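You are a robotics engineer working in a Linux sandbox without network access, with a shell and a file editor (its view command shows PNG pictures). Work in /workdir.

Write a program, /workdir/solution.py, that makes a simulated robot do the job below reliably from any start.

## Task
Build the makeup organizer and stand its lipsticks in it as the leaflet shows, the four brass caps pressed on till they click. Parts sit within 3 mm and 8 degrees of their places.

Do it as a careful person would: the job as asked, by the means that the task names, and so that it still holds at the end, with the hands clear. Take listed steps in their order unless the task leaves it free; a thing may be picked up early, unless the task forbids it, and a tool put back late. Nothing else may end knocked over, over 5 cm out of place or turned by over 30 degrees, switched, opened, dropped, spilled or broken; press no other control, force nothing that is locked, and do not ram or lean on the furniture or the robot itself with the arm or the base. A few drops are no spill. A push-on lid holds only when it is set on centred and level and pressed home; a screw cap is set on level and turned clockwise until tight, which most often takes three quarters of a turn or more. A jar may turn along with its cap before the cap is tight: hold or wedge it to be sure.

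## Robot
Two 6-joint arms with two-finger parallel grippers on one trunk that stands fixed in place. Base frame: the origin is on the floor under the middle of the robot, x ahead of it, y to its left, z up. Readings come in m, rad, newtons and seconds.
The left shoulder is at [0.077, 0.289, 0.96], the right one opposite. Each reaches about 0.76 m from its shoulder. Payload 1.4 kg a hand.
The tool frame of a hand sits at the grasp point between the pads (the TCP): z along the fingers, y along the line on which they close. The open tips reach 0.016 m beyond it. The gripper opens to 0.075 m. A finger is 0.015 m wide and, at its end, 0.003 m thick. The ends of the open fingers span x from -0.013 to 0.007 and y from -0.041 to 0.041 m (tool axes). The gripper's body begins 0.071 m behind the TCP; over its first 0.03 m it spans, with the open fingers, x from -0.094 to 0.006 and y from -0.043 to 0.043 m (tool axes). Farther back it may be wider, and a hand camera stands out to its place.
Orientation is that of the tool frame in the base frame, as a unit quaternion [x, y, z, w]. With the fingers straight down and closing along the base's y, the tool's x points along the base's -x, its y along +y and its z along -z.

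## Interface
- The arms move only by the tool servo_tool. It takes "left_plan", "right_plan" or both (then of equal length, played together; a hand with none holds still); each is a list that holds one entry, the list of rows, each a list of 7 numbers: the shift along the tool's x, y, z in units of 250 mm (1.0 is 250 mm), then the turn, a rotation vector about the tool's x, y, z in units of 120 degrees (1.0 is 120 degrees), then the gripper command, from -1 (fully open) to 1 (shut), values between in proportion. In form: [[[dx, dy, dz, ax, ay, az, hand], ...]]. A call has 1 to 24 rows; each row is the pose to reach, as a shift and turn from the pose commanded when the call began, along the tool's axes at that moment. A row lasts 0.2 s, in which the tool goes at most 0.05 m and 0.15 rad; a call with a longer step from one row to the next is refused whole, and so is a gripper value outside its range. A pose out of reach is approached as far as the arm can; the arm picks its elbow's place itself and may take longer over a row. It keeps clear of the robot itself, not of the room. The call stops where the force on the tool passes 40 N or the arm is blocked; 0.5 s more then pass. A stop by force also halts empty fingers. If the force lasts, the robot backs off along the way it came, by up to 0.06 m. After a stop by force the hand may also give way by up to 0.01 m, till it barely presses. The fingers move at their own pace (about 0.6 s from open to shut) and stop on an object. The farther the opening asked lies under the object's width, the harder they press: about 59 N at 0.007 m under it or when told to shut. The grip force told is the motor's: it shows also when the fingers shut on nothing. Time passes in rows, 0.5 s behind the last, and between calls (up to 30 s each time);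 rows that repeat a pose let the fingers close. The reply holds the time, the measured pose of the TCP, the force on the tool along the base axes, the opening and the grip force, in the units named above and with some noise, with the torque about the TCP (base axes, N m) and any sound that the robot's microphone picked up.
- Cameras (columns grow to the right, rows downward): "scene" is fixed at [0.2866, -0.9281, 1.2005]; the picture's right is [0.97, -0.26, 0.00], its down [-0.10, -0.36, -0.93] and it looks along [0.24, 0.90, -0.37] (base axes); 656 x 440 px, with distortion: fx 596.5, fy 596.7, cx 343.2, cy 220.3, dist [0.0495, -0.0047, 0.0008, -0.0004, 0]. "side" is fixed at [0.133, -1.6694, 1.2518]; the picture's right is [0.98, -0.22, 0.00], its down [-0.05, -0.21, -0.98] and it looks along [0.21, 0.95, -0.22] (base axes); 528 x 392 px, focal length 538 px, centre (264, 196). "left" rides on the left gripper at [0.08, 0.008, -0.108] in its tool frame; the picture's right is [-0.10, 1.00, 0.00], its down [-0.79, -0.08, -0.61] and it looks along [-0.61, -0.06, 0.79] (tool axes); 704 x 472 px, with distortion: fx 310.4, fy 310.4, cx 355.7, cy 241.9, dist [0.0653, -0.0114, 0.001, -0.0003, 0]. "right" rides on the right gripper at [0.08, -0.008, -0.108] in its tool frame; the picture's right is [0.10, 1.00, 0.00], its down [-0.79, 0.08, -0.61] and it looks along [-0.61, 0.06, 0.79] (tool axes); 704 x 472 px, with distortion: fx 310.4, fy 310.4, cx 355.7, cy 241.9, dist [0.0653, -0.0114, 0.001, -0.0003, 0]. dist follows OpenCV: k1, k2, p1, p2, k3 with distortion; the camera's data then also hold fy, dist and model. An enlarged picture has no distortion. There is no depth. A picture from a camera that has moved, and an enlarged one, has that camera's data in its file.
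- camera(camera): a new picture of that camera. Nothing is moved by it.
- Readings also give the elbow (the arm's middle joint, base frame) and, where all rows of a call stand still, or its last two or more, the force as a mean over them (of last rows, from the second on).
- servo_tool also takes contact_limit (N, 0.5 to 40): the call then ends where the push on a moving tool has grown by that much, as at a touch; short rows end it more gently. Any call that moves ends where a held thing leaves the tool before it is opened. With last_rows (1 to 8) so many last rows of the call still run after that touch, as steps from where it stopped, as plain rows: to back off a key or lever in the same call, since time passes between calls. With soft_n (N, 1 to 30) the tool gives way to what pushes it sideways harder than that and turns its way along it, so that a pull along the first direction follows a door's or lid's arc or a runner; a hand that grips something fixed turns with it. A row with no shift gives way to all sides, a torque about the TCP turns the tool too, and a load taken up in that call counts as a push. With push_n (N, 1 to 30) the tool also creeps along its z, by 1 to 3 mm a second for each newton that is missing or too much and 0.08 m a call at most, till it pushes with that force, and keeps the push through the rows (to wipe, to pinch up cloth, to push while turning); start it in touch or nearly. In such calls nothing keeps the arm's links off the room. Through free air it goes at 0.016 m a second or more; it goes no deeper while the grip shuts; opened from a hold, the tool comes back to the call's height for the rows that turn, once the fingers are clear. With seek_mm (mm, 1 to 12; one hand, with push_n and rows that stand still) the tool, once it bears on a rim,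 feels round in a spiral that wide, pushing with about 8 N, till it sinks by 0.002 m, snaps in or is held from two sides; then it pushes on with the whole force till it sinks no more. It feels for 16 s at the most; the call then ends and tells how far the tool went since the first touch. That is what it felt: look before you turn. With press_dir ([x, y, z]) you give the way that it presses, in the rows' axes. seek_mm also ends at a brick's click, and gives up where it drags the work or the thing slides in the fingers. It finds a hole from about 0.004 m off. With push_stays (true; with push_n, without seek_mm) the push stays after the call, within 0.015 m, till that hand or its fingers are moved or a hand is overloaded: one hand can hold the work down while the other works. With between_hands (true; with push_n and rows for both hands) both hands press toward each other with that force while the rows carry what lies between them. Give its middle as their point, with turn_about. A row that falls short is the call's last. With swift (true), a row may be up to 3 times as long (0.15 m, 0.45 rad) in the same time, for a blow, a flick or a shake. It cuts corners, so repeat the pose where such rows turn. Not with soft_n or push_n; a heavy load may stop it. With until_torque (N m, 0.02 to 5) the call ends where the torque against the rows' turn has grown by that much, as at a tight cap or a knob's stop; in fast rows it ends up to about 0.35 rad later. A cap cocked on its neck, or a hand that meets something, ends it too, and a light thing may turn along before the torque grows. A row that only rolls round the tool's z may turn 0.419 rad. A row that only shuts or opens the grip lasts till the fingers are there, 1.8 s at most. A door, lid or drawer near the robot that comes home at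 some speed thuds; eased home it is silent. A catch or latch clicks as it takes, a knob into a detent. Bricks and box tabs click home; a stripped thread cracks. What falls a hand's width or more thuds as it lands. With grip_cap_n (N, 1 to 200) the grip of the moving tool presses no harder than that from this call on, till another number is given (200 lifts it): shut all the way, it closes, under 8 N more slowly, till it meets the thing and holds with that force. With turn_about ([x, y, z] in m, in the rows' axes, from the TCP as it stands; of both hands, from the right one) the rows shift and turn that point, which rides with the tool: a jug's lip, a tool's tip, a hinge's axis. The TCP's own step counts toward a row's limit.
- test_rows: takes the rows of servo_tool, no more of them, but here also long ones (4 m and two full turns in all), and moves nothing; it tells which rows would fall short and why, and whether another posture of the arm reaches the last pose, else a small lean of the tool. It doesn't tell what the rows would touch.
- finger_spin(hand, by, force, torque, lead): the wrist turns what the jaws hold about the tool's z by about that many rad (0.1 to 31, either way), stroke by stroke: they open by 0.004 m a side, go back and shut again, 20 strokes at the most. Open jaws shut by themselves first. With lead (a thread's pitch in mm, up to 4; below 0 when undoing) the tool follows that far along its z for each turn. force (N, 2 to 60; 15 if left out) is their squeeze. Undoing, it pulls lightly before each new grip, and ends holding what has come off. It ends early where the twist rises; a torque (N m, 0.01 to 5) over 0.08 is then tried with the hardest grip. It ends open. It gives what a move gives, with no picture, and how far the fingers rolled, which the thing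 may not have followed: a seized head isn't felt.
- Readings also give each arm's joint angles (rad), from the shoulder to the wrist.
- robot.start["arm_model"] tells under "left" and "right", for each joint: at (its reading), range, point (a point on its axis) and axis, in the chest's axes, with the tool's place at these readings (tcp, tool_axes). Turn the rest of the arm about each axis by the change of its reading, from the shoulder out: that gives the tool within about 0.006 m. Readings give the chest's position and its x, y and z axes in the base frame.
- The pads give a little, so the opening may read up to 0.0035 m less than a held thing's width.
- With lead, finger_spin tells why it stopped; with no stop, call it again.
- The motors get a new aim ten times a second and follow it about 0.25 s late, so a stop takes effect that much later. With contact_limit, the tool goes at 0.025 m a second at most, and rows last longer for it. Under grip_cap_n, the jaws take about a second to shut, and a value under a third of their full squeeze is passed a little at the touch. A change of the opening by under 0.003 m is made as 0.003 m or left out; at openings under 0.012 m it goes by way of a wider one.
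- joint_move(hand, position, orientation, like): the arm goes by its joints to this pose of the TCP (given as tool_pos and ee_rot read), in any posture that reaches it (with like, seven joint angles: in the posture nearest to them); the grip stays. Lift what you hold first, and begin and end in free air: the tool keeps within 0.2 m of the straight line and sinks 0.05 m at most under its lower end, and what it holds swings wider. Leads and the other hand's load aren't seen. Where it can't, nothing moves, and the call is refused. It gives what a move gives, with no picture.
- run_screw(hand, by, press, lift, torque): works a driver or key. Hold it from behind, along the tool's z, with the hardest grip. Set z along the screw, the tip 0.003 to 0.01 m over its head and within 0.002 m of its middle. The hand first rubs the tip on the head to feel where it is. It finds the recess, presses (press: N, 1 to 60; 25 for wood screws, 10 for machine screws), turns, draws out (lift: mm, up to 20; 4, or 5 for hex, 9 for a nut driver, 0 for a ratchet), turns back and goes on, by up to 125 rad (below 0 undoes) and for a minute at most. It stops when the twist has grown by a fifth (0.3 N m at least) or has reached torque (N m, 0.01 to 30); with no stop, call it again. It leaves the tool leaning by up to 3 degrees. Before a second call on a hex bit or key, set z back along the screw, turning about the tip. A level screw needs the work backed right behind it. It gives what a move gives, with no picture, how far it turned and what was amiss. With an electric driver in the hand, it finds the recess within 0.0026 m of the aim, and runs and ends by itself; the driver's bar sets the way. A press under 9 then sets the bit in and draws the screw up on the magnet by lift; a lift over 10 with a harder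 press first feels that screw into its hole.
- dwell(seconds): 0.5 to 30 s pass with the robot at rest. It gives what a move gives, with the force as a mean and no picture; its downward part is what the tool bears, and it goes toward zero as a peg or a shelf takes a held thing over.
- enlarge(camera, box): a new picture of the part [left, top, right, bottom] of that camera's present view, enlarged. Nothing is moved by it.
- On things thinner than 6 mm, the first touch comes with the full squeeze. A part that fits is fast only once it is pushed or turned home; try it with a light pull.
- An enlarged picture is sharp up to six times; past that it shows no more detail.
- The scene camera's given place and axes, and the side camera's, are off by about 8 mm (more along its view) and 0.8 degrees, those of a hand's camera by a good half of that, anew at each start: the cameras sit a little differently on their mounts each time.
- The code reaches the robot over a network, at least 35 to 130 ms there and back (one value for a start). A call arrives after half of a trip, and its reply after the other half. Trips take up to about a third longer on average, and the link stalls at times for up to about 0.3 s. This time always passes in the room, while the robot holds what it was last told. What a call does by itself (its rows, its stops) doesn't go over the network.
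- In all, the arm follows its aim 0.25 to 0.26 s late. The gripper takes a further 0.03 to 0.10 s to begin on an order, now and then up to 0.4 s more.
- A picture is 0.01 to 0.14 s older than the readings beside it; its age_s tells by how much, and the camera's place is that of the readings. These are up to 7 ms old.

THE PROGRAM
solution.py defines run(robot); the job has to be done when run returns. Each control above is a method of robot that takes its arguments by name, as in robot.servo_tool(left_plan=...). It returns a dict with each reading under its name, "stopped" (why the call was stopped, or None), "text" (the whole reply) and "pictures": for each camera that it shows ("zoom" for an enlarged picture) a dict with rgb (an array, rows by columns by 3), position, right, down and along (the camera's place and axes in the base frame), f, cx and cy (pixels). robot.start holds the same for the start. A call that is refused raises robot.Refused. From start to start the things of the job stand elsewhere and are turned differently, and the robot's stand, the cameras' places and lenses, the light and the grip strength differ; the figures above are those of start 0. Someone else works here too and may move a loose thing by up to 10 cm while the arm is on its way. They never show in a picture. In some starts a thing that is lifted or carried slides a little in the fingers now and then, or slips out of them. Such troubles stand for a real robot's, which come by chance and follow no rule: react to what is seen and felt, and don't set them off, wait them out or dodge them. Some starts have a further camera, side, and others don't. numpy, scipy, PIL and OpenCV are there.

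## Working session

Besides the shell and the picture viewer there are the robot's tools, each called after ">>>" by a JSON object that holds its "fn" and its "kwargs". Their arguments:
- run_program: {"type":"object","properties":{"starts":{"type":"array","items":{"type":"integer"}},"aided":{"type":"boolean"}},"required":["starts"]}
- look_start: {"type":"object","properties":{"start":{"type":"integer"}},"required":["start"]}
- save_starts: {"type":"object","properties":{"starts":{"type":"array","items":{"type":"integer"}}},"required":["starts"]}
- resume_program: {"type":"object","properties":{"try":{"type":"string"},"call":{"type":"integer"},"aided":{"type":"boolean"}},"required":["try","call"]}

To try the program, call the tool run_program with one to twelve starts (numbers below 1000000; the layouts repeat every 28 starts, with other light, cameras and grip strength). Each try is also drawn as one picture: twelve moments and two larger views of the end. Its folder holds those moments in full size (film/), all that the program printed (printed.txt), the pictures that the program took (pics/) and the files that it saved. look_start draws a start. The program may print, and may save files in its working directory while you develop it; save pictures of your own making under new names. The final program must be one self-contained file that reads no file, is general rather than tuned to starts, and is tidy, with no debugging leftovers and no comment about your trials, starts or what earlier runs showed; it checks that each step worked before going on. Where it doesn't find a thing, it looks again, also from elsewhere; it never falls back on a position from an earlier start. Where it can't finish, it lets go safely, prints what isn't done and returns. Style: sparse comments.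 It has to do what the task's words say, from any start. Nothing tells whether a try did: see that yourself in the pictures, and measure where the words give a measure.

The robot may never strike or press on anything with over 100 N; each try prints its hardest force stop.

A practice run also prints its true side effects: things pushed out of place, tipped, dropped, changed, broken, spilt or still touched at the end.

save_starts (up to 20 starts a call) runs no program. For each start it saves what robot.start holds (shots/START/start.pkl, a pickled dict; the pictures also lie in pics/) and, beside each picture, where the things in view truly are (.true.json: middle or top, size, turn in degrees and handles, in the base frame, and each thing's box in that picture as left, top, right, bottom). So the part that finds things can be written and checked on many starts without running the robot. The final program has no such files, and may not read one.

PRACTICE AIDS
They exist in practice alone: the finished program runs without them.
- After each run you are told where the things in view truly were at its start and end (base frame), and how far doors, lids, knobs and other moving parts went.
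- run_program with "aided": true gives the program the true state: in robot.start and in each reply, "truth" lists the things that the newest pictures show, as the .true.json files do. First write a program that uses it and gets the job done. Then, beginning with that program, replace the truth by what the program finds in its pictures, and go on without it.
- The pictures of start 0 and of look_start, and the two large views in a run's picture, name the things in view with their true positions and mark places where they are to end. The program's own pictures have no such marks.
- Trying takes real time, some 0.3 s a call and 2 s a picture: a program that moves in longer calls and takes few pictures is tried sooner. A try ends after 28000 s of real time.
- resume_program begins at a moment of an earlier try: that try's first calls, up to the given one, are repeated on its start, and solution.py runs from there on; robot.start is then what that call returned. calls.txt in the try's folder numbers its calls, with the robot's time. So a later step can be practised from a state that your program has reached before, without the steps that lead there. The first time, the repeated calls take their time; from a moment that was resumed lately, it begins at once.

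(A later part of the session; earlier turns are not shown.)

```bash
cd /workdir; ls; ls dev dev/src runs; wc -l dev/src/*; cat dev/src/a_geometry.py dev/src/b_shapes.py
```

```text
dev
pics
runs
shots
solution.py
start0
dev:
cad.py
cadfit.py
calib1.py
calib2.py
calib3.py
calib4.py
dyn.py
hook.py
kin.py
lib0.py
mont.py
src
truth.py
v0.py

dev/src:
a_geometry.py
b_shapes.py
c_vision.py
d_arm.py
e_scene.py

runs:
003_start10
004_start0
005_start0
005_start28
006_start0
007_start0
007_start15
007_start3
007_start4
008_start10
008_start15
009_start1
009_start11
009_start12
009_start20
009_start21
009_start4
009_start6
009_start7
   92 dev/src/a_geometry.py
  205 dev/src/b_shapes.py
  283 dev/src/c_vision.py
  220 dev/src/d_arm.py
   26 dev/src/e_scene.py
  826 total
"""Builds the makeup organizer of the leaflet and stands the lipsticks in it.

One Kalman filter holds the errors of the arms and cameras and the poses of all things. It is fed by fitting the
things' edges to the pictures. Grasps, regrasps and paths are planned on that model, and each step is checked in it.
"""
import itertools

import cv2
import numpy as np
from scipy.spatial import ConvexHull
from scipy.spatial.transform import Rotation

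MM, DEG = 1e-3, np.pi / 180
EX, EY, EZ = np.eye(3)
I4 = np.eye(4)
TABLE = 0.74
RANDOM = np.random.default_rng(0)


class Trouble(Exception):
    """A step went wrong; it may be tried again after a fresh look."""


# ---------------------------------------------------------------- rigid motions

def unit(v):
    return v / np.maximum(np.linalg.norm(v, axis=-1, keepdims=True), 1e-12)


def skew(v):
    return (np.asarray(v, float) @ np.array([[0, 0, 0, 0, 0, -1, 0, 1, 0], [0, 0, 1, 0, 0, 0, -1, 0, 0],
                                             [0, -1, 0, 1, 0, 0, 0, 0, 0]])).reshape(np.shape(v) + (3,))


def pose(p=(0, 0, 0), R=np.eye(3)):
    T = np.zeros(np.broadcast_shapes(np.shape(p)[:-1], np.shape(R)[:-2]) + (4, 4))
    T[..., :3, :3], T[..., :3, 3], T[..., 3, 3] = R, p, 1
    return T


def turn(v):
    K, a = skew(v), np.linalg.norm(v, axis=-1)[..., None, None] + 1e-12
    return pose(R=np.eye(3) + np.sin(a) / a * K + (1 - np.cos(a)) / a ** 2 * K @ K)


def spin(angle):
    return turn(np.multiply.outer(angle, EZ))


def mm(x, y, z):
    return pose(np.array([x, y, z]) * MM)


def step(d):
    """The motion of a small twist: shift, then rotation vector."""
    return pose(d[..., :3] + np.cross(d[..., 3:], d[..., :3]) / 2, turn(d[..., 3:])[..., :3, :3])


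def twist(T):
    w = Rotation.from_matrix(T[..., :3, :3]).as_rotvec()
    return np.concatenate([T[..., :3, 3], w], -1)


def inv(T):
    R = np.swapaxes(T[..., :3, :3], -1, -2)
    return pose(-(R @ T[..., :3, 3:])[..., 0], R)


def apply(T, X):
    """Points X (m, 3) under one pose or a stack of poses."""
    return X @ np.swapaxes(T[..., :3, :3], -1, -2) + (T[..., None, :3, 3] if np.ndim(X) > 1 else T[..., :3, 3])


def adjoint(T):
    A = np.zeros((6, 6))
    A[:3, :3] = A[3:, 3:] = T[:3, :3]
    A[:3, 3:] = skew(T[:3, 3]) @ T[:3, :3]
    return A


def heading(T):
    return np.arctan2(T[..., 1, 0], T[..., 0, 0])


def wrap(angle):
    return (angle + np.pi) % (2 * np.pi) - np.pi


def thin(count, most):
    return np.unique(np.linspace(0, count - 1, min(count, most)).astype(int))


# ---------------------------------------------------------------- shapes (sizes in mm)

# Log red/green and blue/green against the table's, their spreads, and the range of log brightness.
COLOURS = {
    'table': (0, 0, .08, .08, -1.0, .5),
    'white': (.27, -.27, .09, .10, -.1, 1.5),
    'wood': (.58, -.80, .13, .22, -.9, .9),
    'gold': (.45, -1.3, .17, .33, -1.0, 1.0),
    'pink': (.62, -.13, .14, .11, -.7, .9),
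    'green': (-.03, -.30, .10, .09, -1.0, .8),
    'red': (1.6, .0, .40, .25, -1.6, .4),
    'purple': (.85, .50, .25, .25, -1.5, .4),
    'orange': (1.05, -.80, .20, .25, -.9, .8),
    'dark': (.25, -.22, .20, .20, -3.0, -.45),
}
NAMES = list(COLOURS)


def segment(a, b, pitch):
    n = max(2, int(np.linalg.norm(b - a) / pitch + .6))
    return a + (np.arange(n)[:, None] + .5) / n * (b - a)


class Shape:
    """Boxes, convex hulls and turned profiles, with their edges as rows: point, tangent, two normals, id, colour."""

    def __init__(self, colour, boxes=(), lathes=(), hulls=(), lines=(), bevel=.5, pitch=2.):
        self.colour, self.bevel, self.pitch, self.rows = colour, bevel * MM, pitch * MM, []
        self.boxes = np.array(boxes, float).reshape(-1, 3, 2) * MM
        self.lathes = [(T, np.array(profile, float) * MM, tint) for T, profile, tint in lathes]
        self.corners = [np.array(list(itertools.product(*b))) for b in self.boxes] + [np.array(h) * MM for h in hulls]
        faces = [np.unique(ConvexHull(c).equations.round(6), axis=0) for c in self.corners]
        most = max([len(f) for f in faces], default=1)
        self.planes = np.array([np.resize(f, (most, 4)) for f in faces]).reshape(-1, most, 4)
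        for box in self.boxes:
            self.add_box(box)
        for T, profile, tint in self.lathes:
            self.add_circles(T, profile, tint)
        for a, b, n1, n2 in lines:
            a, b = np.array(a) * MM, np.array(b) * MM
            self.add(segment(a, b, self.pitch), unit(b - a), n1, n2, colour)
        self.edges = np.vstack(self.rows or [np.zeros((0, 14))])
        cloud = [self.edges[:, :3]]
        for c in self.corners[len(self.boxes):]:
            cloud += [c] + [segment(a, b, 4 * MM) for a, b in itertools.combinations(c, 2)]
        for T, profile, _ in self.lathes:
            ring = spin(np.arange(12) * 30 * DEG)[:, :3, 0] * profile[:, 0].max()
            cloud += [apply(T, ring + EZ * h) for h in np.arange(profile[:, 1].min(), profile[:, 1].max(), 6 * MM)]
        cloud = np.vstack(cloud)
        self.low, self.high = cloud.min(0), cloud.max(0)
        self.centre, self.radius = (self.low + self.high) / 2, np.linalg.norm(self.high - self.low) / 2
        self.hull = cloud[ConvexHull(cloud).vertices]
        cell = np.clip(self.radius / 8, 3 * MM, 9 * MM)
        self.cloud = np.vstack([self.hull[thin(len(self.hull), 40)],
                                cloud[np.unique(np.round(cloud / cell), axis=0, return_index=True)[1]]])

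    def add(self, P, tangent, n1, n2, colour):
        tail = [len(self.rows), NAMES.index(colour)]
        self.rows.append(np.hstack([P] + [np.broadcast_to(x, (len(P), np.shape(x)[-1])) for x in (tangent, n1, n2, tail)]))

    def add_box(self, box):
        for k, si, sj in itertools.product(range(3), (0, 1), (0, 1)):
            i, j = (k + 1) % 3, (k + 2) % 3
            ends = np.zeros((2, 3))
            ends[:, k], ends[:, i], ends[:, j] = box[k], box[i, si], box[j, sj]
            P, u, v = segment(*ends, self.pitch), np.eye(3)[i] * (2 * si - 1), np.eye(3)[j] * (2 * sj - 1)
            beside = (P[:, None] + .2 * MM * np.array([u - v, v - u, u + v]))[:, :, None]
            buried = ((beside > self.boxes[..., 0]) & (beside < self.boxes[..., 1])).all(3).any((1, 2))
            self.add(P[~buried], np.eye(3)[k], u, v, self.colour)

    def add_circles(self, T, profile, colour):
        normals, R = unit(np.diff(profile, axis=0)[:, ::-1] * [1, -1]), T[:3, :3].T
        for k, (r, h) in enumerate(profile):
            if r > 0:
                n = 20 if r < 5 * MM else 36 if r < 15 * MM else 72
                out = spin(np.arange(n) * 2 * np.pi / n)[:, :3, 0]
                n1, n2 = (out * a + EZ * b for a, b in normals[np.clip([k - 1, k], 0, len(normals) - 1)])
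                self.add(apply(T, out * r + EZ * h), np.cross(EZ, out) @ R, n1 @ R, n2 @ R, colour)

    def outline(self, eye):
        """The edges that show from the eye: point, tangent, outward normal (zero on creases), id, colour."""
        E = self.edges
        front = np.einsum('ikj,ij->ik', E[:, 6:12].reshape(-1, 2, 3), eye - E[:, :3]) > 0
        E, rim = E[front.any(1)], (front[:, :1] ^ front[:, 1:])[front.any(1)]
        both = E[:, 6:9] + E[:, 9:12]
        out = unit(np.cross(E[:, 3:6], eye - E[:, :3]))
        out *= np.sign((out * both).sum(1, keepdims=True))
        rounded = self.bevel * (np.where(rim, out, unit(both)) - both) * (E[:, 12:13] < 12 * len(self.boxes))
        rows = [np.hstack([E[:, :3] + rounded, E[:, 3:6], out * rim, E[:, 12:]])]
        for T, profile, colour in self.lathes:
            e = apply(inv(T), eye)
            for (r0, h0), (r1, h1) in zip(profile, profile[1:]):
                c = (r0 + (e[2] - h0) * (r1 - r0) / (h1 - h0)) / np.hypot(e[0], e[1]) if h1 > h0 + MM else 1
                for a in np.arctan2(e[1], e[0]) + np.arccos(c) * np.array([1, -1]) if abs(c) < 1 else ():
                    u = np.array([np.cos(a), np.sin(a), 0])
                    A, B = apply(T, np.array([u * r0 + EZ * h0, u * r1 + EZ * h1]))
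                    P = segment(A, B, 1.2 * MM)
                    tail = [*unit(B - A), *T[:3, :3] @ u, len(self.rows) + len(rows), NAMES.index(colour)]
                    rows.append(np.hstack([P, np.tile(tail, (len(P), 1))]))
        return np.vstack(rows)

    def hides(self, eye, X, grow=0.):
        """Which of the points X lie behind this shape."""
        d = X - eye
        far = 1 - (MM + 2 * grow) / np.linalg.norm(d, axis=1)
        with np.errstate(all='ignore'):
            slope = np.tensordot(d, self.planes[..., :3], (1, 2))
            t = -(self.planes[..., :3] @ eye + self.planes[..., 3] + self.bevel * .45 + .05 * MM - grow) / slope
            enter, leave = np.where(slope < 0, t, 0).max(2), np.where(slope >= 0, t, 9).min(2)
            hit = ((enter < leave) & (enter > 0) & (enter < far[:, None])).any(1)
            for T, profile, _ in self.lathes:
                e, u = apply(inv(T), eye), d @ T[:3, :3]
                for (r0, h0), (r1, h1) in zip(profile, profile[1:]):
                    if h0 == h1:
                        t = (h0 - e[2]) / u[:, 2]
                        r = np.hypot(e[0] + t * u[:, 0], e[1] + t * u[:, 1])
                        hit |= (t > 0) & (t < far) & (r > min(r0, r1)) & (r < max(r0, r1) - .1 * MM + grow)
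                        continue
                    k = (r1 - r0) / (h1 - h0)
                    r, w = r0 + (grow - .1 * MM) * np.sign(h1 - h0) + k * (e[2] - h0), k * u[:, 2]
                    a, b, c = u[:, 0] ** 2 + u[:, 1] ** 2 - w * w, u[:, :2] @ e[:2] - r * w, e[:2] @ e[:2] - r * r
                    for t in (-b + np.sqrt(b * b - a * c) * np.array([[1], [-1]])) / a:
                        h = e[2] + t * u[:, 2]
                        hit |= (t > 0) & (t < far) & (h > min(h0, h1)) & (h < max(h0, h1))
        return hit

    def outside(self, X):
        """Distance of the points from the bounding box."""
        return np.linalg.norm(np.maximum(np.maximum(self.low - X, X - self.high), 0), axis=-1)

    def distance(self, X):
        d = (np.tensordot(X, self.planes[..., :3], (1, 2)) + self.planes[..., 3]).max(2).min(1, initial=1.)
        for T, profile, _ in self.lathes:
            P, h = apply(inv(T), X), profile[:, 1]
            radial = np.hypot(P[:, 0], P[:, 1]) - profile[:, 0].max()
            d = np.minimum(d, np.maximum(radial, abs(P[:, 2] - (h.max() + h.min()) / 2) - np.ptp(h) / 2))
        return d

    def solids(self):
        """Corner points of each convex piece."""
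        ring = spin(np.arange(12) * 30 * DEG)[:, :3, 0]
        return self.corners + [apply(T, np.vstack([ring * r + EZ * h for r, h in p])) for T, p, _ in self.lathes]


def slotted(x0, x1, y, floor, top, slots):
    xs = [x0] + [x + s * half for x, half in slots for s in (-1, 1)] + [x1]
    return [(a, b, -y, y, floor, top) for a, b in zip(xs[::2], xs[1::2])]


def fence(x, y, a, b, wall_x, wall_y, z0, z1):
    return [(x - a - wall_x, x + a + wall_x, y - b - wall_y, y - b, z0, z1), (x - a - wall_x, x - a, y - b, y + b, z0, z1),
            (x - a - wall_x, x + a + wall_x, y + b, y + b + wall_y, z0, z1), (x + a, x + a + wall_x, y - b, y + b, z0, z1)]


def lipstick_shape(colour):
    return Shape(colour, lathes=[(I4, [(0, 0), (10, 0), (10, 23.5)], colour), (I4, [(10.3, 23.5), (10.3, 29)], 'gold'),
                                 (I4, [(10, 29), (10, 75.5), (9.4, 76), (0, 76)], colour)])


def finger_shape(side):
    """A finger about its inner face, in the tool's axes."""
    def at(x, y, z):
        return x, y * side, z
    inner, outer, back = -EY * side, EY * side, EX
    main = [at(3, 0, 16), at(3, 3, 16), at(-11, 0, 16), at(-11, 3, 16), at(6, 0, -58), at(6, 29, -58),
            at(-70, 0, -58), at(-70, 12, -58)]
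    heel = [at(-48, 0, -32), at(-48, 6, -32), at(-95, 0, -50), at(-95, 0, -71), at(-95, 12, -71), at(6, 0, -71),
            at(6, 29, -71), at(6, 29, -58), at(6, 0, -58)]
    lines = [(at(-12.6, 0, 13.0), at(-42.0, 0, -24.0), inner, unit(np.array([-.78, 0, .62]))),
             (at(3.2, 4.2, 12), at(4.5, 12.5, -16), back, unit(outer + .3 * EZ))]
    return Shape('dark', hulls=[main, heel], lines=lines, bevel=0)


# A part's frame is under its middle; x runs to the right as seen from the organizer's front, y to its back.
RODS = [(x, y) for y in (50, -50) for x in (122, -122)]
GROOVES = (100, 0, -100)
BASE = Shape('white', [(-135, 135, -65, 65, 2.7, 10), (-135, 135, -65, -55.4, 10, 14), (-135, 135, 55.4, 65, 10, 14),
                       (-104, 104, 57, 63.5, 14, 37.5)] + slotted(-135, 135, 55.4, 10, 14, [(x, 4.5) for x in GROOVES[::-1]]),
             [(mm(x, y, 0), [(2.9, 14), (2.9, 78.8), (1.7, 80), (0, 80)], 'gold') for x, y in RODS])
DECK = Shape('wood', [(-135, 135, -65, 65, 0, 8)] + fence(-42, -14, 41.9, 27.4, 4.1, 4.1, 8, 30)
             + fence(0, 46, 70.7, 2.9, 4.1, 5.2, 8, 24)
             + [(x, x + 2.8, y, y + 2.2, 8, 29.3) for x in (-83.9, -2.9) for y in (-18.1, -12.1)],
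             [(mm(x, y, 0), [(3.6, 8.01), (3.6, 8)], 'wood') for x, y in RODS]
             + [(mm(58, -12, 0), [(29.4, 8), (29.4, 17.6), (25.7, 17.6), (25.7, 8)], 'wood')])
WALL = Shape('wood', [(-4, 4, -55, 55, 0, 56)], pitch=1.5)
LONG = Shape('white', [(-41.5, 41.5, -1.5, 1.5, 0, 17)] + slotted(-41.5, 41.5, 1.5, 17, 34, [(-14.4, 1.8), (14.4, 1.8)]),
             bevel=.2, pitch=1.)
SHORT = Shape('white', [(-1.5, 1.5, -27, 27, 17, 34), (-1.5, 1.5, -27, -1.8, 0, 17), (-1.5, 1.5, 1.8, 27, 0, 17)],
              bevel=.2, pitch=1.)
MIRROR = Shape('pink', [(-70, 70, -2.5, 2.5, 0, 110)], pitch=1.5)
DRAWER = Shape('pink', [(-45, 45, -46.5, 61.7, 0, 2)] + fence(0, 7.6, 42.2, 51.3, 2.8, 2.8, 2, 47),
               [(mm(0, -46.5, 23) @ turn(EX * 90 * DEG), [(3.9, 0), (3.9, 7.5), (7.8, 7.5), (7.8, 13.5), (5.8, 15.5), (0, 15.5)],
                 'gold')], bevel=1.)
CUP = Shape('green', lathes=[(I4, [(0, 0), (25, 0), (25, 75), (22, 75), (22, 4), (0, 4)], 'green')])
CAP = Shape('gold', lathes=[(I4, [(3.2, 0), (7, 0), (7, 11), (4, 14), (0, 14)], 'gold')])
WALL_RACK = Shape('wood', [(-20, 190, -35, 35, 0, 5)]
                  + slotted(-20, 190, 35, 5, 14.3, [(0, 5), (45, 5), (90, 5), (130, 2.3), (170, 2.3)]))
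MIRROR_RACK = Shape('wood', [(-20, 60, -40, 40, 0, 5)] + slotted(-20, 60, 40, 5, 14.3, [(0, 2.3), (40, 3.4)]))
LEAFLET = Shape('white', [(-200, 200, 0, 3, 0, 300)], pitch=5.)
FINGERS = {side: finger_shape(side) for side in (1, -1)}
PALM = Shape('dark', hulls=[list(itertools.product(*box)) for box in (
    ((-94, 8), (-48, 48), (-84, -71)), ((-78, -10), (-34, 34), (-170, -84)), ((-10, 98), (-18, 18), (-131, -106)))], bevel=0)
PEDESTAL = Shape('dark', [(-100, 140, -400, 400, 860, 920)], pitch=10.)
```

```bash
cd /workdir; cat dev/src/c_vision.py
```

```text
# ---------------------------------------------------------------- pictures

class View:
    """An undistorted picture, with its colours taken relative to the table's."""

    def __init__(self, picture, camera):
        self.camera, self.f, self.c = camera, picture['f'], np.array([picture['cx'], picture['cy']]) - .5
        image = picture['rgb'].astype(np.float32)
        self.h, self.w = image.shape[:2]
        self.valid = np.ones((self.h, self.w), np.uint8)
        if 'dist' in picture:
            given, plain = (np.array([[self.f, 0, self.c[0]], [0, fy, self.c[1]], [0, 0, 1]]) for fy in (picture['fy'], self.f))
            x, y = cv2.initUndistortRectifyMap(given, np.array(picture['dist'], float), None, plain, (self.w, self.h), cv2.CV_32FC1)
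            image = cv2.remap(image, x, y, cv2.INTER_CUBIC, borderMode=cv2.BORDER_REPLICATE).clip(0, 255)
            self.valid &= (x > 0) & (y > 0) & (x < self.w - 1) & (y < self.h - 1)
        self.valid = cv2.erode(self.valid, np.ones((7, 7), np.uint8), borderValue=0)
        self.image, self.maps = cv2.GaussianBlur(image, (0, 0), .7), {}

    def project(self, C):
        return self.f * C[..., :2] / np.maximum(C[..., 2:], MM) + self.c

    def at(self, chart, u):
        """The chart's values at the pixels u; zero outside the picture."""
        x, y = np.moveaxis(np.rint(u).clip(-1, 2000).astype(int), -1, 0)
        inside = (x >= 0) & (y >= 0) & (x < self.w) & (y < self.h)
        values = chart[y * inside, x * inside]
        values[~inside] = 0
        return values

    def ground(self, u, height):
        """Where the rays of the pixels u meet a level plane."""
        T = self.camera.pose()
        rays = np.c_[(u - self.c) / self.f, np.ones(len(u))] @ T[:3, :3].T
        return T[:3, 3] + rays * ((height - T[2, 3]) / np.minimum(rays[:, 2:], -.05))

    def like(self, colour):
        if 'hue' not in self.maps:
            r, g, b = cv2.split(np.log((self.image + 8) / (self.camera.table_colour + 8)).astype(np.float32))
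            self.maps['hue'] = r - g, b - g, (r + g + b) / 3
        if colour not in self.maps:
            (r, b, light), (r0, b0, sr, sb, low, high) = self.maps['hue'], COLOURS[colour]
            d = ((r - r0) / sr) ** 2 + ((b - b0) / sb) ** 2 + (np.maximum(np.maximum(low - light, light - high), 0) / .08) ** 2
            self.maps[colour] = 1 / (1 + (d / 5) ** 3)
        return self.maps[colour]

    def response(self, colour, blur):
        """Blurred maps of edge direction (as doubled angle) and of the way out of a colour."""
        if 'edges' not in self.maps:
            gx, gy = (cv2.Sobel(np.log(self.image + 25), cv2.CV_32F, *d) / 8 for d in ((1, 0), (0, 1)))
            xx, xy, yy = (cv2.transform(a * b, np.ones((1, 3))) for a, b in ((gx, gx), (gx, gy), (gy, gy)))
            scale = np.clip((np.sqrt(xx + yy) - .012) / .05, 0, 1) * self.valid / (xx + yy + 1e-9) / 4
            self.maps['edges'] = [(xx - yy) * scale, 2 * xy * scale]
        if (colour, blur) not in self.maps:
            way_out = [cv2.Sobel(self.like(colour), cv2.CV_32F, *d) / -8 for d in ((1, 0), (0, 1))]
            self.maps[colour, blur] = cv2.GaussianBlur(cv2.merge(self.maps['edges'] + way_out), (0, 0), blur)
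        return self.maps[colour, blur]

    def match(self, u, normal, rim, colours, sigma):
        """Offset along the normal and weight of the likeliest edge near each pixel."""
        reach = int(3 * sigma + 2)
        offsets = np.arange(-reach - 2, reach + 3)
        line = (u[:, None] + offsets[:, None] * normal[:, None]).astype(np.float32)
        along = (normal[:, None, ::-1] * [-1.5, 1.5]).astype(np.float32)
        profile = sum(cv2.remap(self.image, line + k * along, None, cv2.INTER_LINEAR, borderMode=cv2.BORDER_REPLICATE)
                      for k in (-1, 0, 1)) / 3
        slope = np.linalg.norm(profile[:, 2:] - profile[:, :-2], axis=2)
        a, b, c = slope[:, :-2], slope[:, 1:-1], slope[:, 2:]
        peak = (b > a) & (b >= c)
        offsets = offsets[2:-2] + peak * .5 * (a - c) / np.minimum(a - 2 * b + c, -1e-6)
        strength = peak * b / (np.linalg.norm(profile[:, 2:-2], axis=2) + 40)
        weight = np.clip((strength - .02) / .06, 0, 1) * (1 + np.minimum(strength, .3)) / 1.2
        for colour in set(colours[rim]):
            own = rim & (colours == colour)
            inside = cv2.remap(self.like(NAMES[colour]), line[own], None, cv2.INTER_LINEAR)
            weight[own] *= .25 + .75 * np.maximum(inside[:, :-4], inside[:, 1:-3])
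        weight *= np.exp(-.5 * (offsets / sigma) ** 2)
        best = np.arange(len(u)), weight.argmax(1)
        return offsets[best], np.minimum(weight[best], 1)

    def cover(self, items, grow):
        """Mask of the pixels that the given shapes take up."""
        mask, back = np.zeros((self.h, self.w), np.uint8), inv(self.camera.pose())
        for shape, T in items:
            for corners in shape.solids():
                C = apply(back @ T, corners)
                if C[:, 2].min() > .01:
                    cv2.fillConvexPoly(mask, cv2.convexHull(self.project(C).astype(np.int32)), 1)
        return cv2.dilate(mask, np.ones((2 * grow + 1,) * 2, np.uint8))


# ---------------------------------------------------------------- the estimate of where everything is

class Frame:
    """A pose relative to a parent frame, with six error terms in the filter."""

    def __init__(self, belief, parent=None, T=I4, sigma=0.):
        self.belief, self.parent, self.index, self.joint = belief, parent, len(belief.T), I4
        self.dims = slice(6 * self.index, 6 * self.index + 6)
        belief.T, belief.P = np.concatenate([belief.T, [T]]), np.pad(belief.P, (0, 6))
        self.blur(sigma)

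    @property
    def local(self):
        return self.belief.T[self.index]

    def pose(self):
        return (self.parent.pose() if self.parent else I4) @ self.local @ self.joint

    def jacobian(self):
        """How the error terms move this frame, as a twist in the world."""
        J = self.parent.jacobian() if self.parent else np.zeros((6, len(self.belief.P)))
        J[:, self.dims] = adjoint(self.pose() @ inv(self.joint))
        return J

    def relative(self, other):
        """Pose in another frame (None: the world) and its Jacobian, as a twist in this frame."""
        T = self.pose()
        J = self.jacobian() - (other.jacobian() if other else 0)
        return (inv(other.pose()) if other else I4) @ T, adjoint(inv(T)) @ J

    def blur(self, sigma, axes=I4):
        """Adds doubt: mm and degrees along the given axes of this frame."""
        A = adjoint(axes) * (np.broadcast_to(sigma, 6) * np.repeat([MM, DEG], 3))
        self.belief.P[self.dims, self.dims] += A @ A.T

    def put(self, parent, T, sigma, axes=I4):
        """Forgets the past: the frame is at T in the parent."""
        self.parent, self.belief.T[self.index] = parent, T
        self.belief.P[self.dims] = self.belief.P[:, self.dims] = 0
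        self.blur(sigma, axes)

    def attach(self, parent):
        """Changes the parent and keeps what is known of the pose."""
        T, J = self.relative(parent)
        P = self.belief.P
        P[self.dims] = J @ P
        P[:, self.dims] = P @ J.T
        self.parent, self.belief.T[self.index] = parent, T

    def spread(self, other, axes=I4):
        """Standard deviations (mm, degrees) of the pose relative to another frame."""
        J = adjoint(inv(axes)) @ self.relative(other)[1]
        return np.sqrt(np.diag(J @ self.belief.P @ J.T)) / np.repeat([MM, DEG], 3)


class Belief:
    def __init__(self):
        self.T, self.P = np.zeros((0, 4, 4)), np.zeros((0, 0))

    def save(self):
        return self.T.copy(), self.P.copy()

    def restore(self, saved):
        self.T, self.P = saved[0].copy(), saved[1].copy()

    def observe(self, H, error, sigma):
        PH = self.P @ H.T
        gain = PH @ np.linalg.inv(H @ PH + np.diag(np.square(sigma)))
        self.T = self.T @ step((gain @ error).reshape(-1, 6))
        self.P -= gain @ PH.T
        self.P = (self.P + self.P.T) / 2


class Fit:
    """Fits the edges of some bodies to a picture and updates the belief if they match."""

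    def __init__(self, view, bodies, blockers):
        self.view, self.bodies, self.blockers, self.belief = view, bodies, blockers, view.camera.belief
        self.quality, self.count = 0., 0

    def sample(self):
        view, rows = self.view, []
        eye, back = view.camera.pose()[:3, 3], inv(view.camera.pose())
        others, balls = self.blockers()
        for k, body in enumerate(self.bodies):
            T = body.pose()
            E = body.shape.outline(apply(inv(T), eye))
            C = apply(back @ T, E[:, :3])
            u = view.project(C)
            keep = (C[:, 2] > .02) & (view.at(view.valid, u) > 0) & (np.linalg.norm(np.cross(unit(C), E[:, 3:6] @ (back @ T)[:3, :3].T), axis=1) > .25)
            cell = np.round(u[keep] / 4) @ [1, 1e3] + E[keep, 9] * 1e6
            E = E[keep][np.sort(np.unique(cell, return_index=True)[1])]
            E = E[thin(len(E), 700)]
            E = E[~body.shape.hides(apply(inv(T), eye), E[:, :3])]
            E = E[~hidden(eye, apply(T, E[:, :3]), [o for o in others if o[0] is not body], balls)]
            rows.append(np.c_[E, np.full(len(E), k)])
        E = np.vstack(rows)
        self.E, self.owner, self.colours = E, E[:, 11].astype(int), E[:, 10].astype(int)
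        self.rim, self.count = E[:, 6:9].any(1), len(E)
        self.edge = np.unique(E[:, 9] + 1000 * E[:, 11], return_inverse=True)[1]

    def linearise(self):
        """Pixels and normals of the samples, and how the bodies' twists move the pixels."""
        view, E = self.view, self.E
        X, H = zip(*(body.relative(view.camera) for body in self.bodies))
        X = np.array(X)[self.owner]
        R = X[:, :3, :3]
        C = np.einsum('nij,nj->ni', R, E[:, :3]) + X[:, :3, 3]
        D = (R[:, :2] - C[:, :2, None] / C[:, 2:, None] * R[:, 2:]) * (view.f / C[:, 2:, None])
        normal = unit(np.einsum('nij,nj->ni', D, E[:, 3:6]))[:, ::-1] * [1, -1]
        normal[np.einsum('nij,nj,ni->n', D, E[:, 6:9], normal) < 0] *= -1
        full = np.zeros((len(E), 2, len(self.bodies), 6))
        full[np.arange(len(E)), :, self.owner] = np.concatenate([D, np.cross(E[:, None, :3], D)], 2)
        self.u, self.normal, self.depth = view.project(C), normal, C[:, 2]
        return full.reshape(len(E), 2, -1), np.vstack(H)

    def search(self):
        """Draws poses from the belief, keeps the best and narrows in; gives the error terms of the winner."""
        D, H = self.linearise()
        value, vector = np.linalg.eigh(H @ self.belief.P @ H.T)
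        value, vector = value[value > 1e-11], vector[:, value > 1e-11]
        pick = thin(self.count, 160)
        D, u, n = D[pick] @ (vector * np.sqrt(value)), self.u[pick], self.normal[pick]
        _, pixels, axes = np.linalg.svd(np.einsum('nik,ni->nk', D, n) / np.sqrt(len(u)), full_matrices=False)
        if pixels[0] < 1.2:
            return np.zeros(len(H.T))
        D, pixels = (D @ axes.T)[..., :8], pixels[:8]
        signs = np.c_[n[:, 0] ** 2 - n[:, 1] ** 2, 2 * n[:, 0] * n[:, 1], n * self.rim[pick, None]].astype(np.float32)
        best, width = np.zeros((1, len(pixels))), np.full(len(pixels), 1.3)
        for blur in [b for b in (12, 6, 3) if b < pixels[0] / 2] + [1.5]:
            Z = np.vstack([best, best[np.arange(900) % len(best)] + RANDOM.normal(size=(900, len(pixels))) * width])
            at = u + np.tensordot(Z, D, (1, 2))
            score = 0
            for colour in set(self.colours[pick]):
                own = self.colours[pick] == colour
                score = score + np.einsum('hnk,nk->h', self.view.at(self.view.response(NAMES[colour], blur), at[:, own]), signs[own])
            score = score * 2.5 * blur / len(u) - .004 * (Z ** 2).sum(1)
            best, width = Z[np.argsort(-score)[:10]], np.minimum(.7, .8 * blur / (pixels + 1e-9))
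        return self.belief.P @ H.T @ (vector / np.sqrt(value)) @ (best[0] @ axes[:8])

    def run(self, least=.45, search=True):
        """True if the bodies were found, False if not, None if too little of them can show."""
        belief = self.belief
        start = belief.T
        self.sample()
        if self.count < 14:
            return None
        delta = self.search() if search else np.zeros(len(belief.P))
        for k, sigma in enumerate((3, 2.5, 2, 1.5, 1.2, 1, 1)):
            belief.T = start @ step(delta.reshape(-1, 6))
            if k in (0, 3):
                self.sample()
                if self.count < 14:
                    belief.T = start
                    return None
            D, H = self.linearise()
            scale = self.view.f * MM / self.depth
            offset, weight = self.view.match(self.u, self.normal, self.rim, self.colours, sigma * max(1, np.median(scale) / 5))
            # The samples of one edge share the error of the model.
            shared = np.bincount(self.edge, weight)[self.edge] / 2 * (.25 ** 2 + (.1 * scale) ** 2)
            J = np.einsum('nik,ni->nk', D, self.normal)
            JW = J.T * (weight / (shared + .5 ** 2))
            A, PH = JW @ J, belief.P @ H.T
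            gain = PH @ np.linalg.inv(np.eye(len(A)) + A @ H @ PH)
            delta = gain @ (JW @ offset + A @ H @ delta)
        self.weight = weight
        self.quality = np.average(weight, weights=.3 + self.rim)
        if self.quality < least:
            belief.T = start
            return False
        belief.T = start @ step(delta.reshape(-1, 6))
        belief.P = belief.P - gain @ A @ PH.T
        belief.P = (belief.P + belief.P.T) / 2
        return True


def hidden(eye, X, others, balls):
    """Which points lie behind the other things (owner, shape, pose, margin) or the balls (centre, radius)."""
    rays, lengths = unit(X - eye), np.linalg.norm(X - eye, axis=1)

    def passes(centres, radii):
        along = rays @ (centres - eye).T
        return (((centres - eye) ** 2).sum(1) - along ** 2 < radii ** 2) & (along > 0) & (along - radii < lengths[:, None])

    hit = passes(balls[:, :3], balls[:, 3])[:, np.linalg.norm(balls[:, :3] - eye, axis=1) > balls[:, 3]].any(1)
    near = passes(np.array([apply(T, s.centre) for _, s, T, _ in others]), np.array([s.radius + m for _, s, _, m in others]))
    for (_, shape, T, margin), maybe in zip(others, near.T):
        maybe = maybe & ~hit
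        if maybe.any():
            hit[maybe] = shape.hides(apply(inv(T), eye), apply(inv(T), X[maybe]), margin)
    return hit
```

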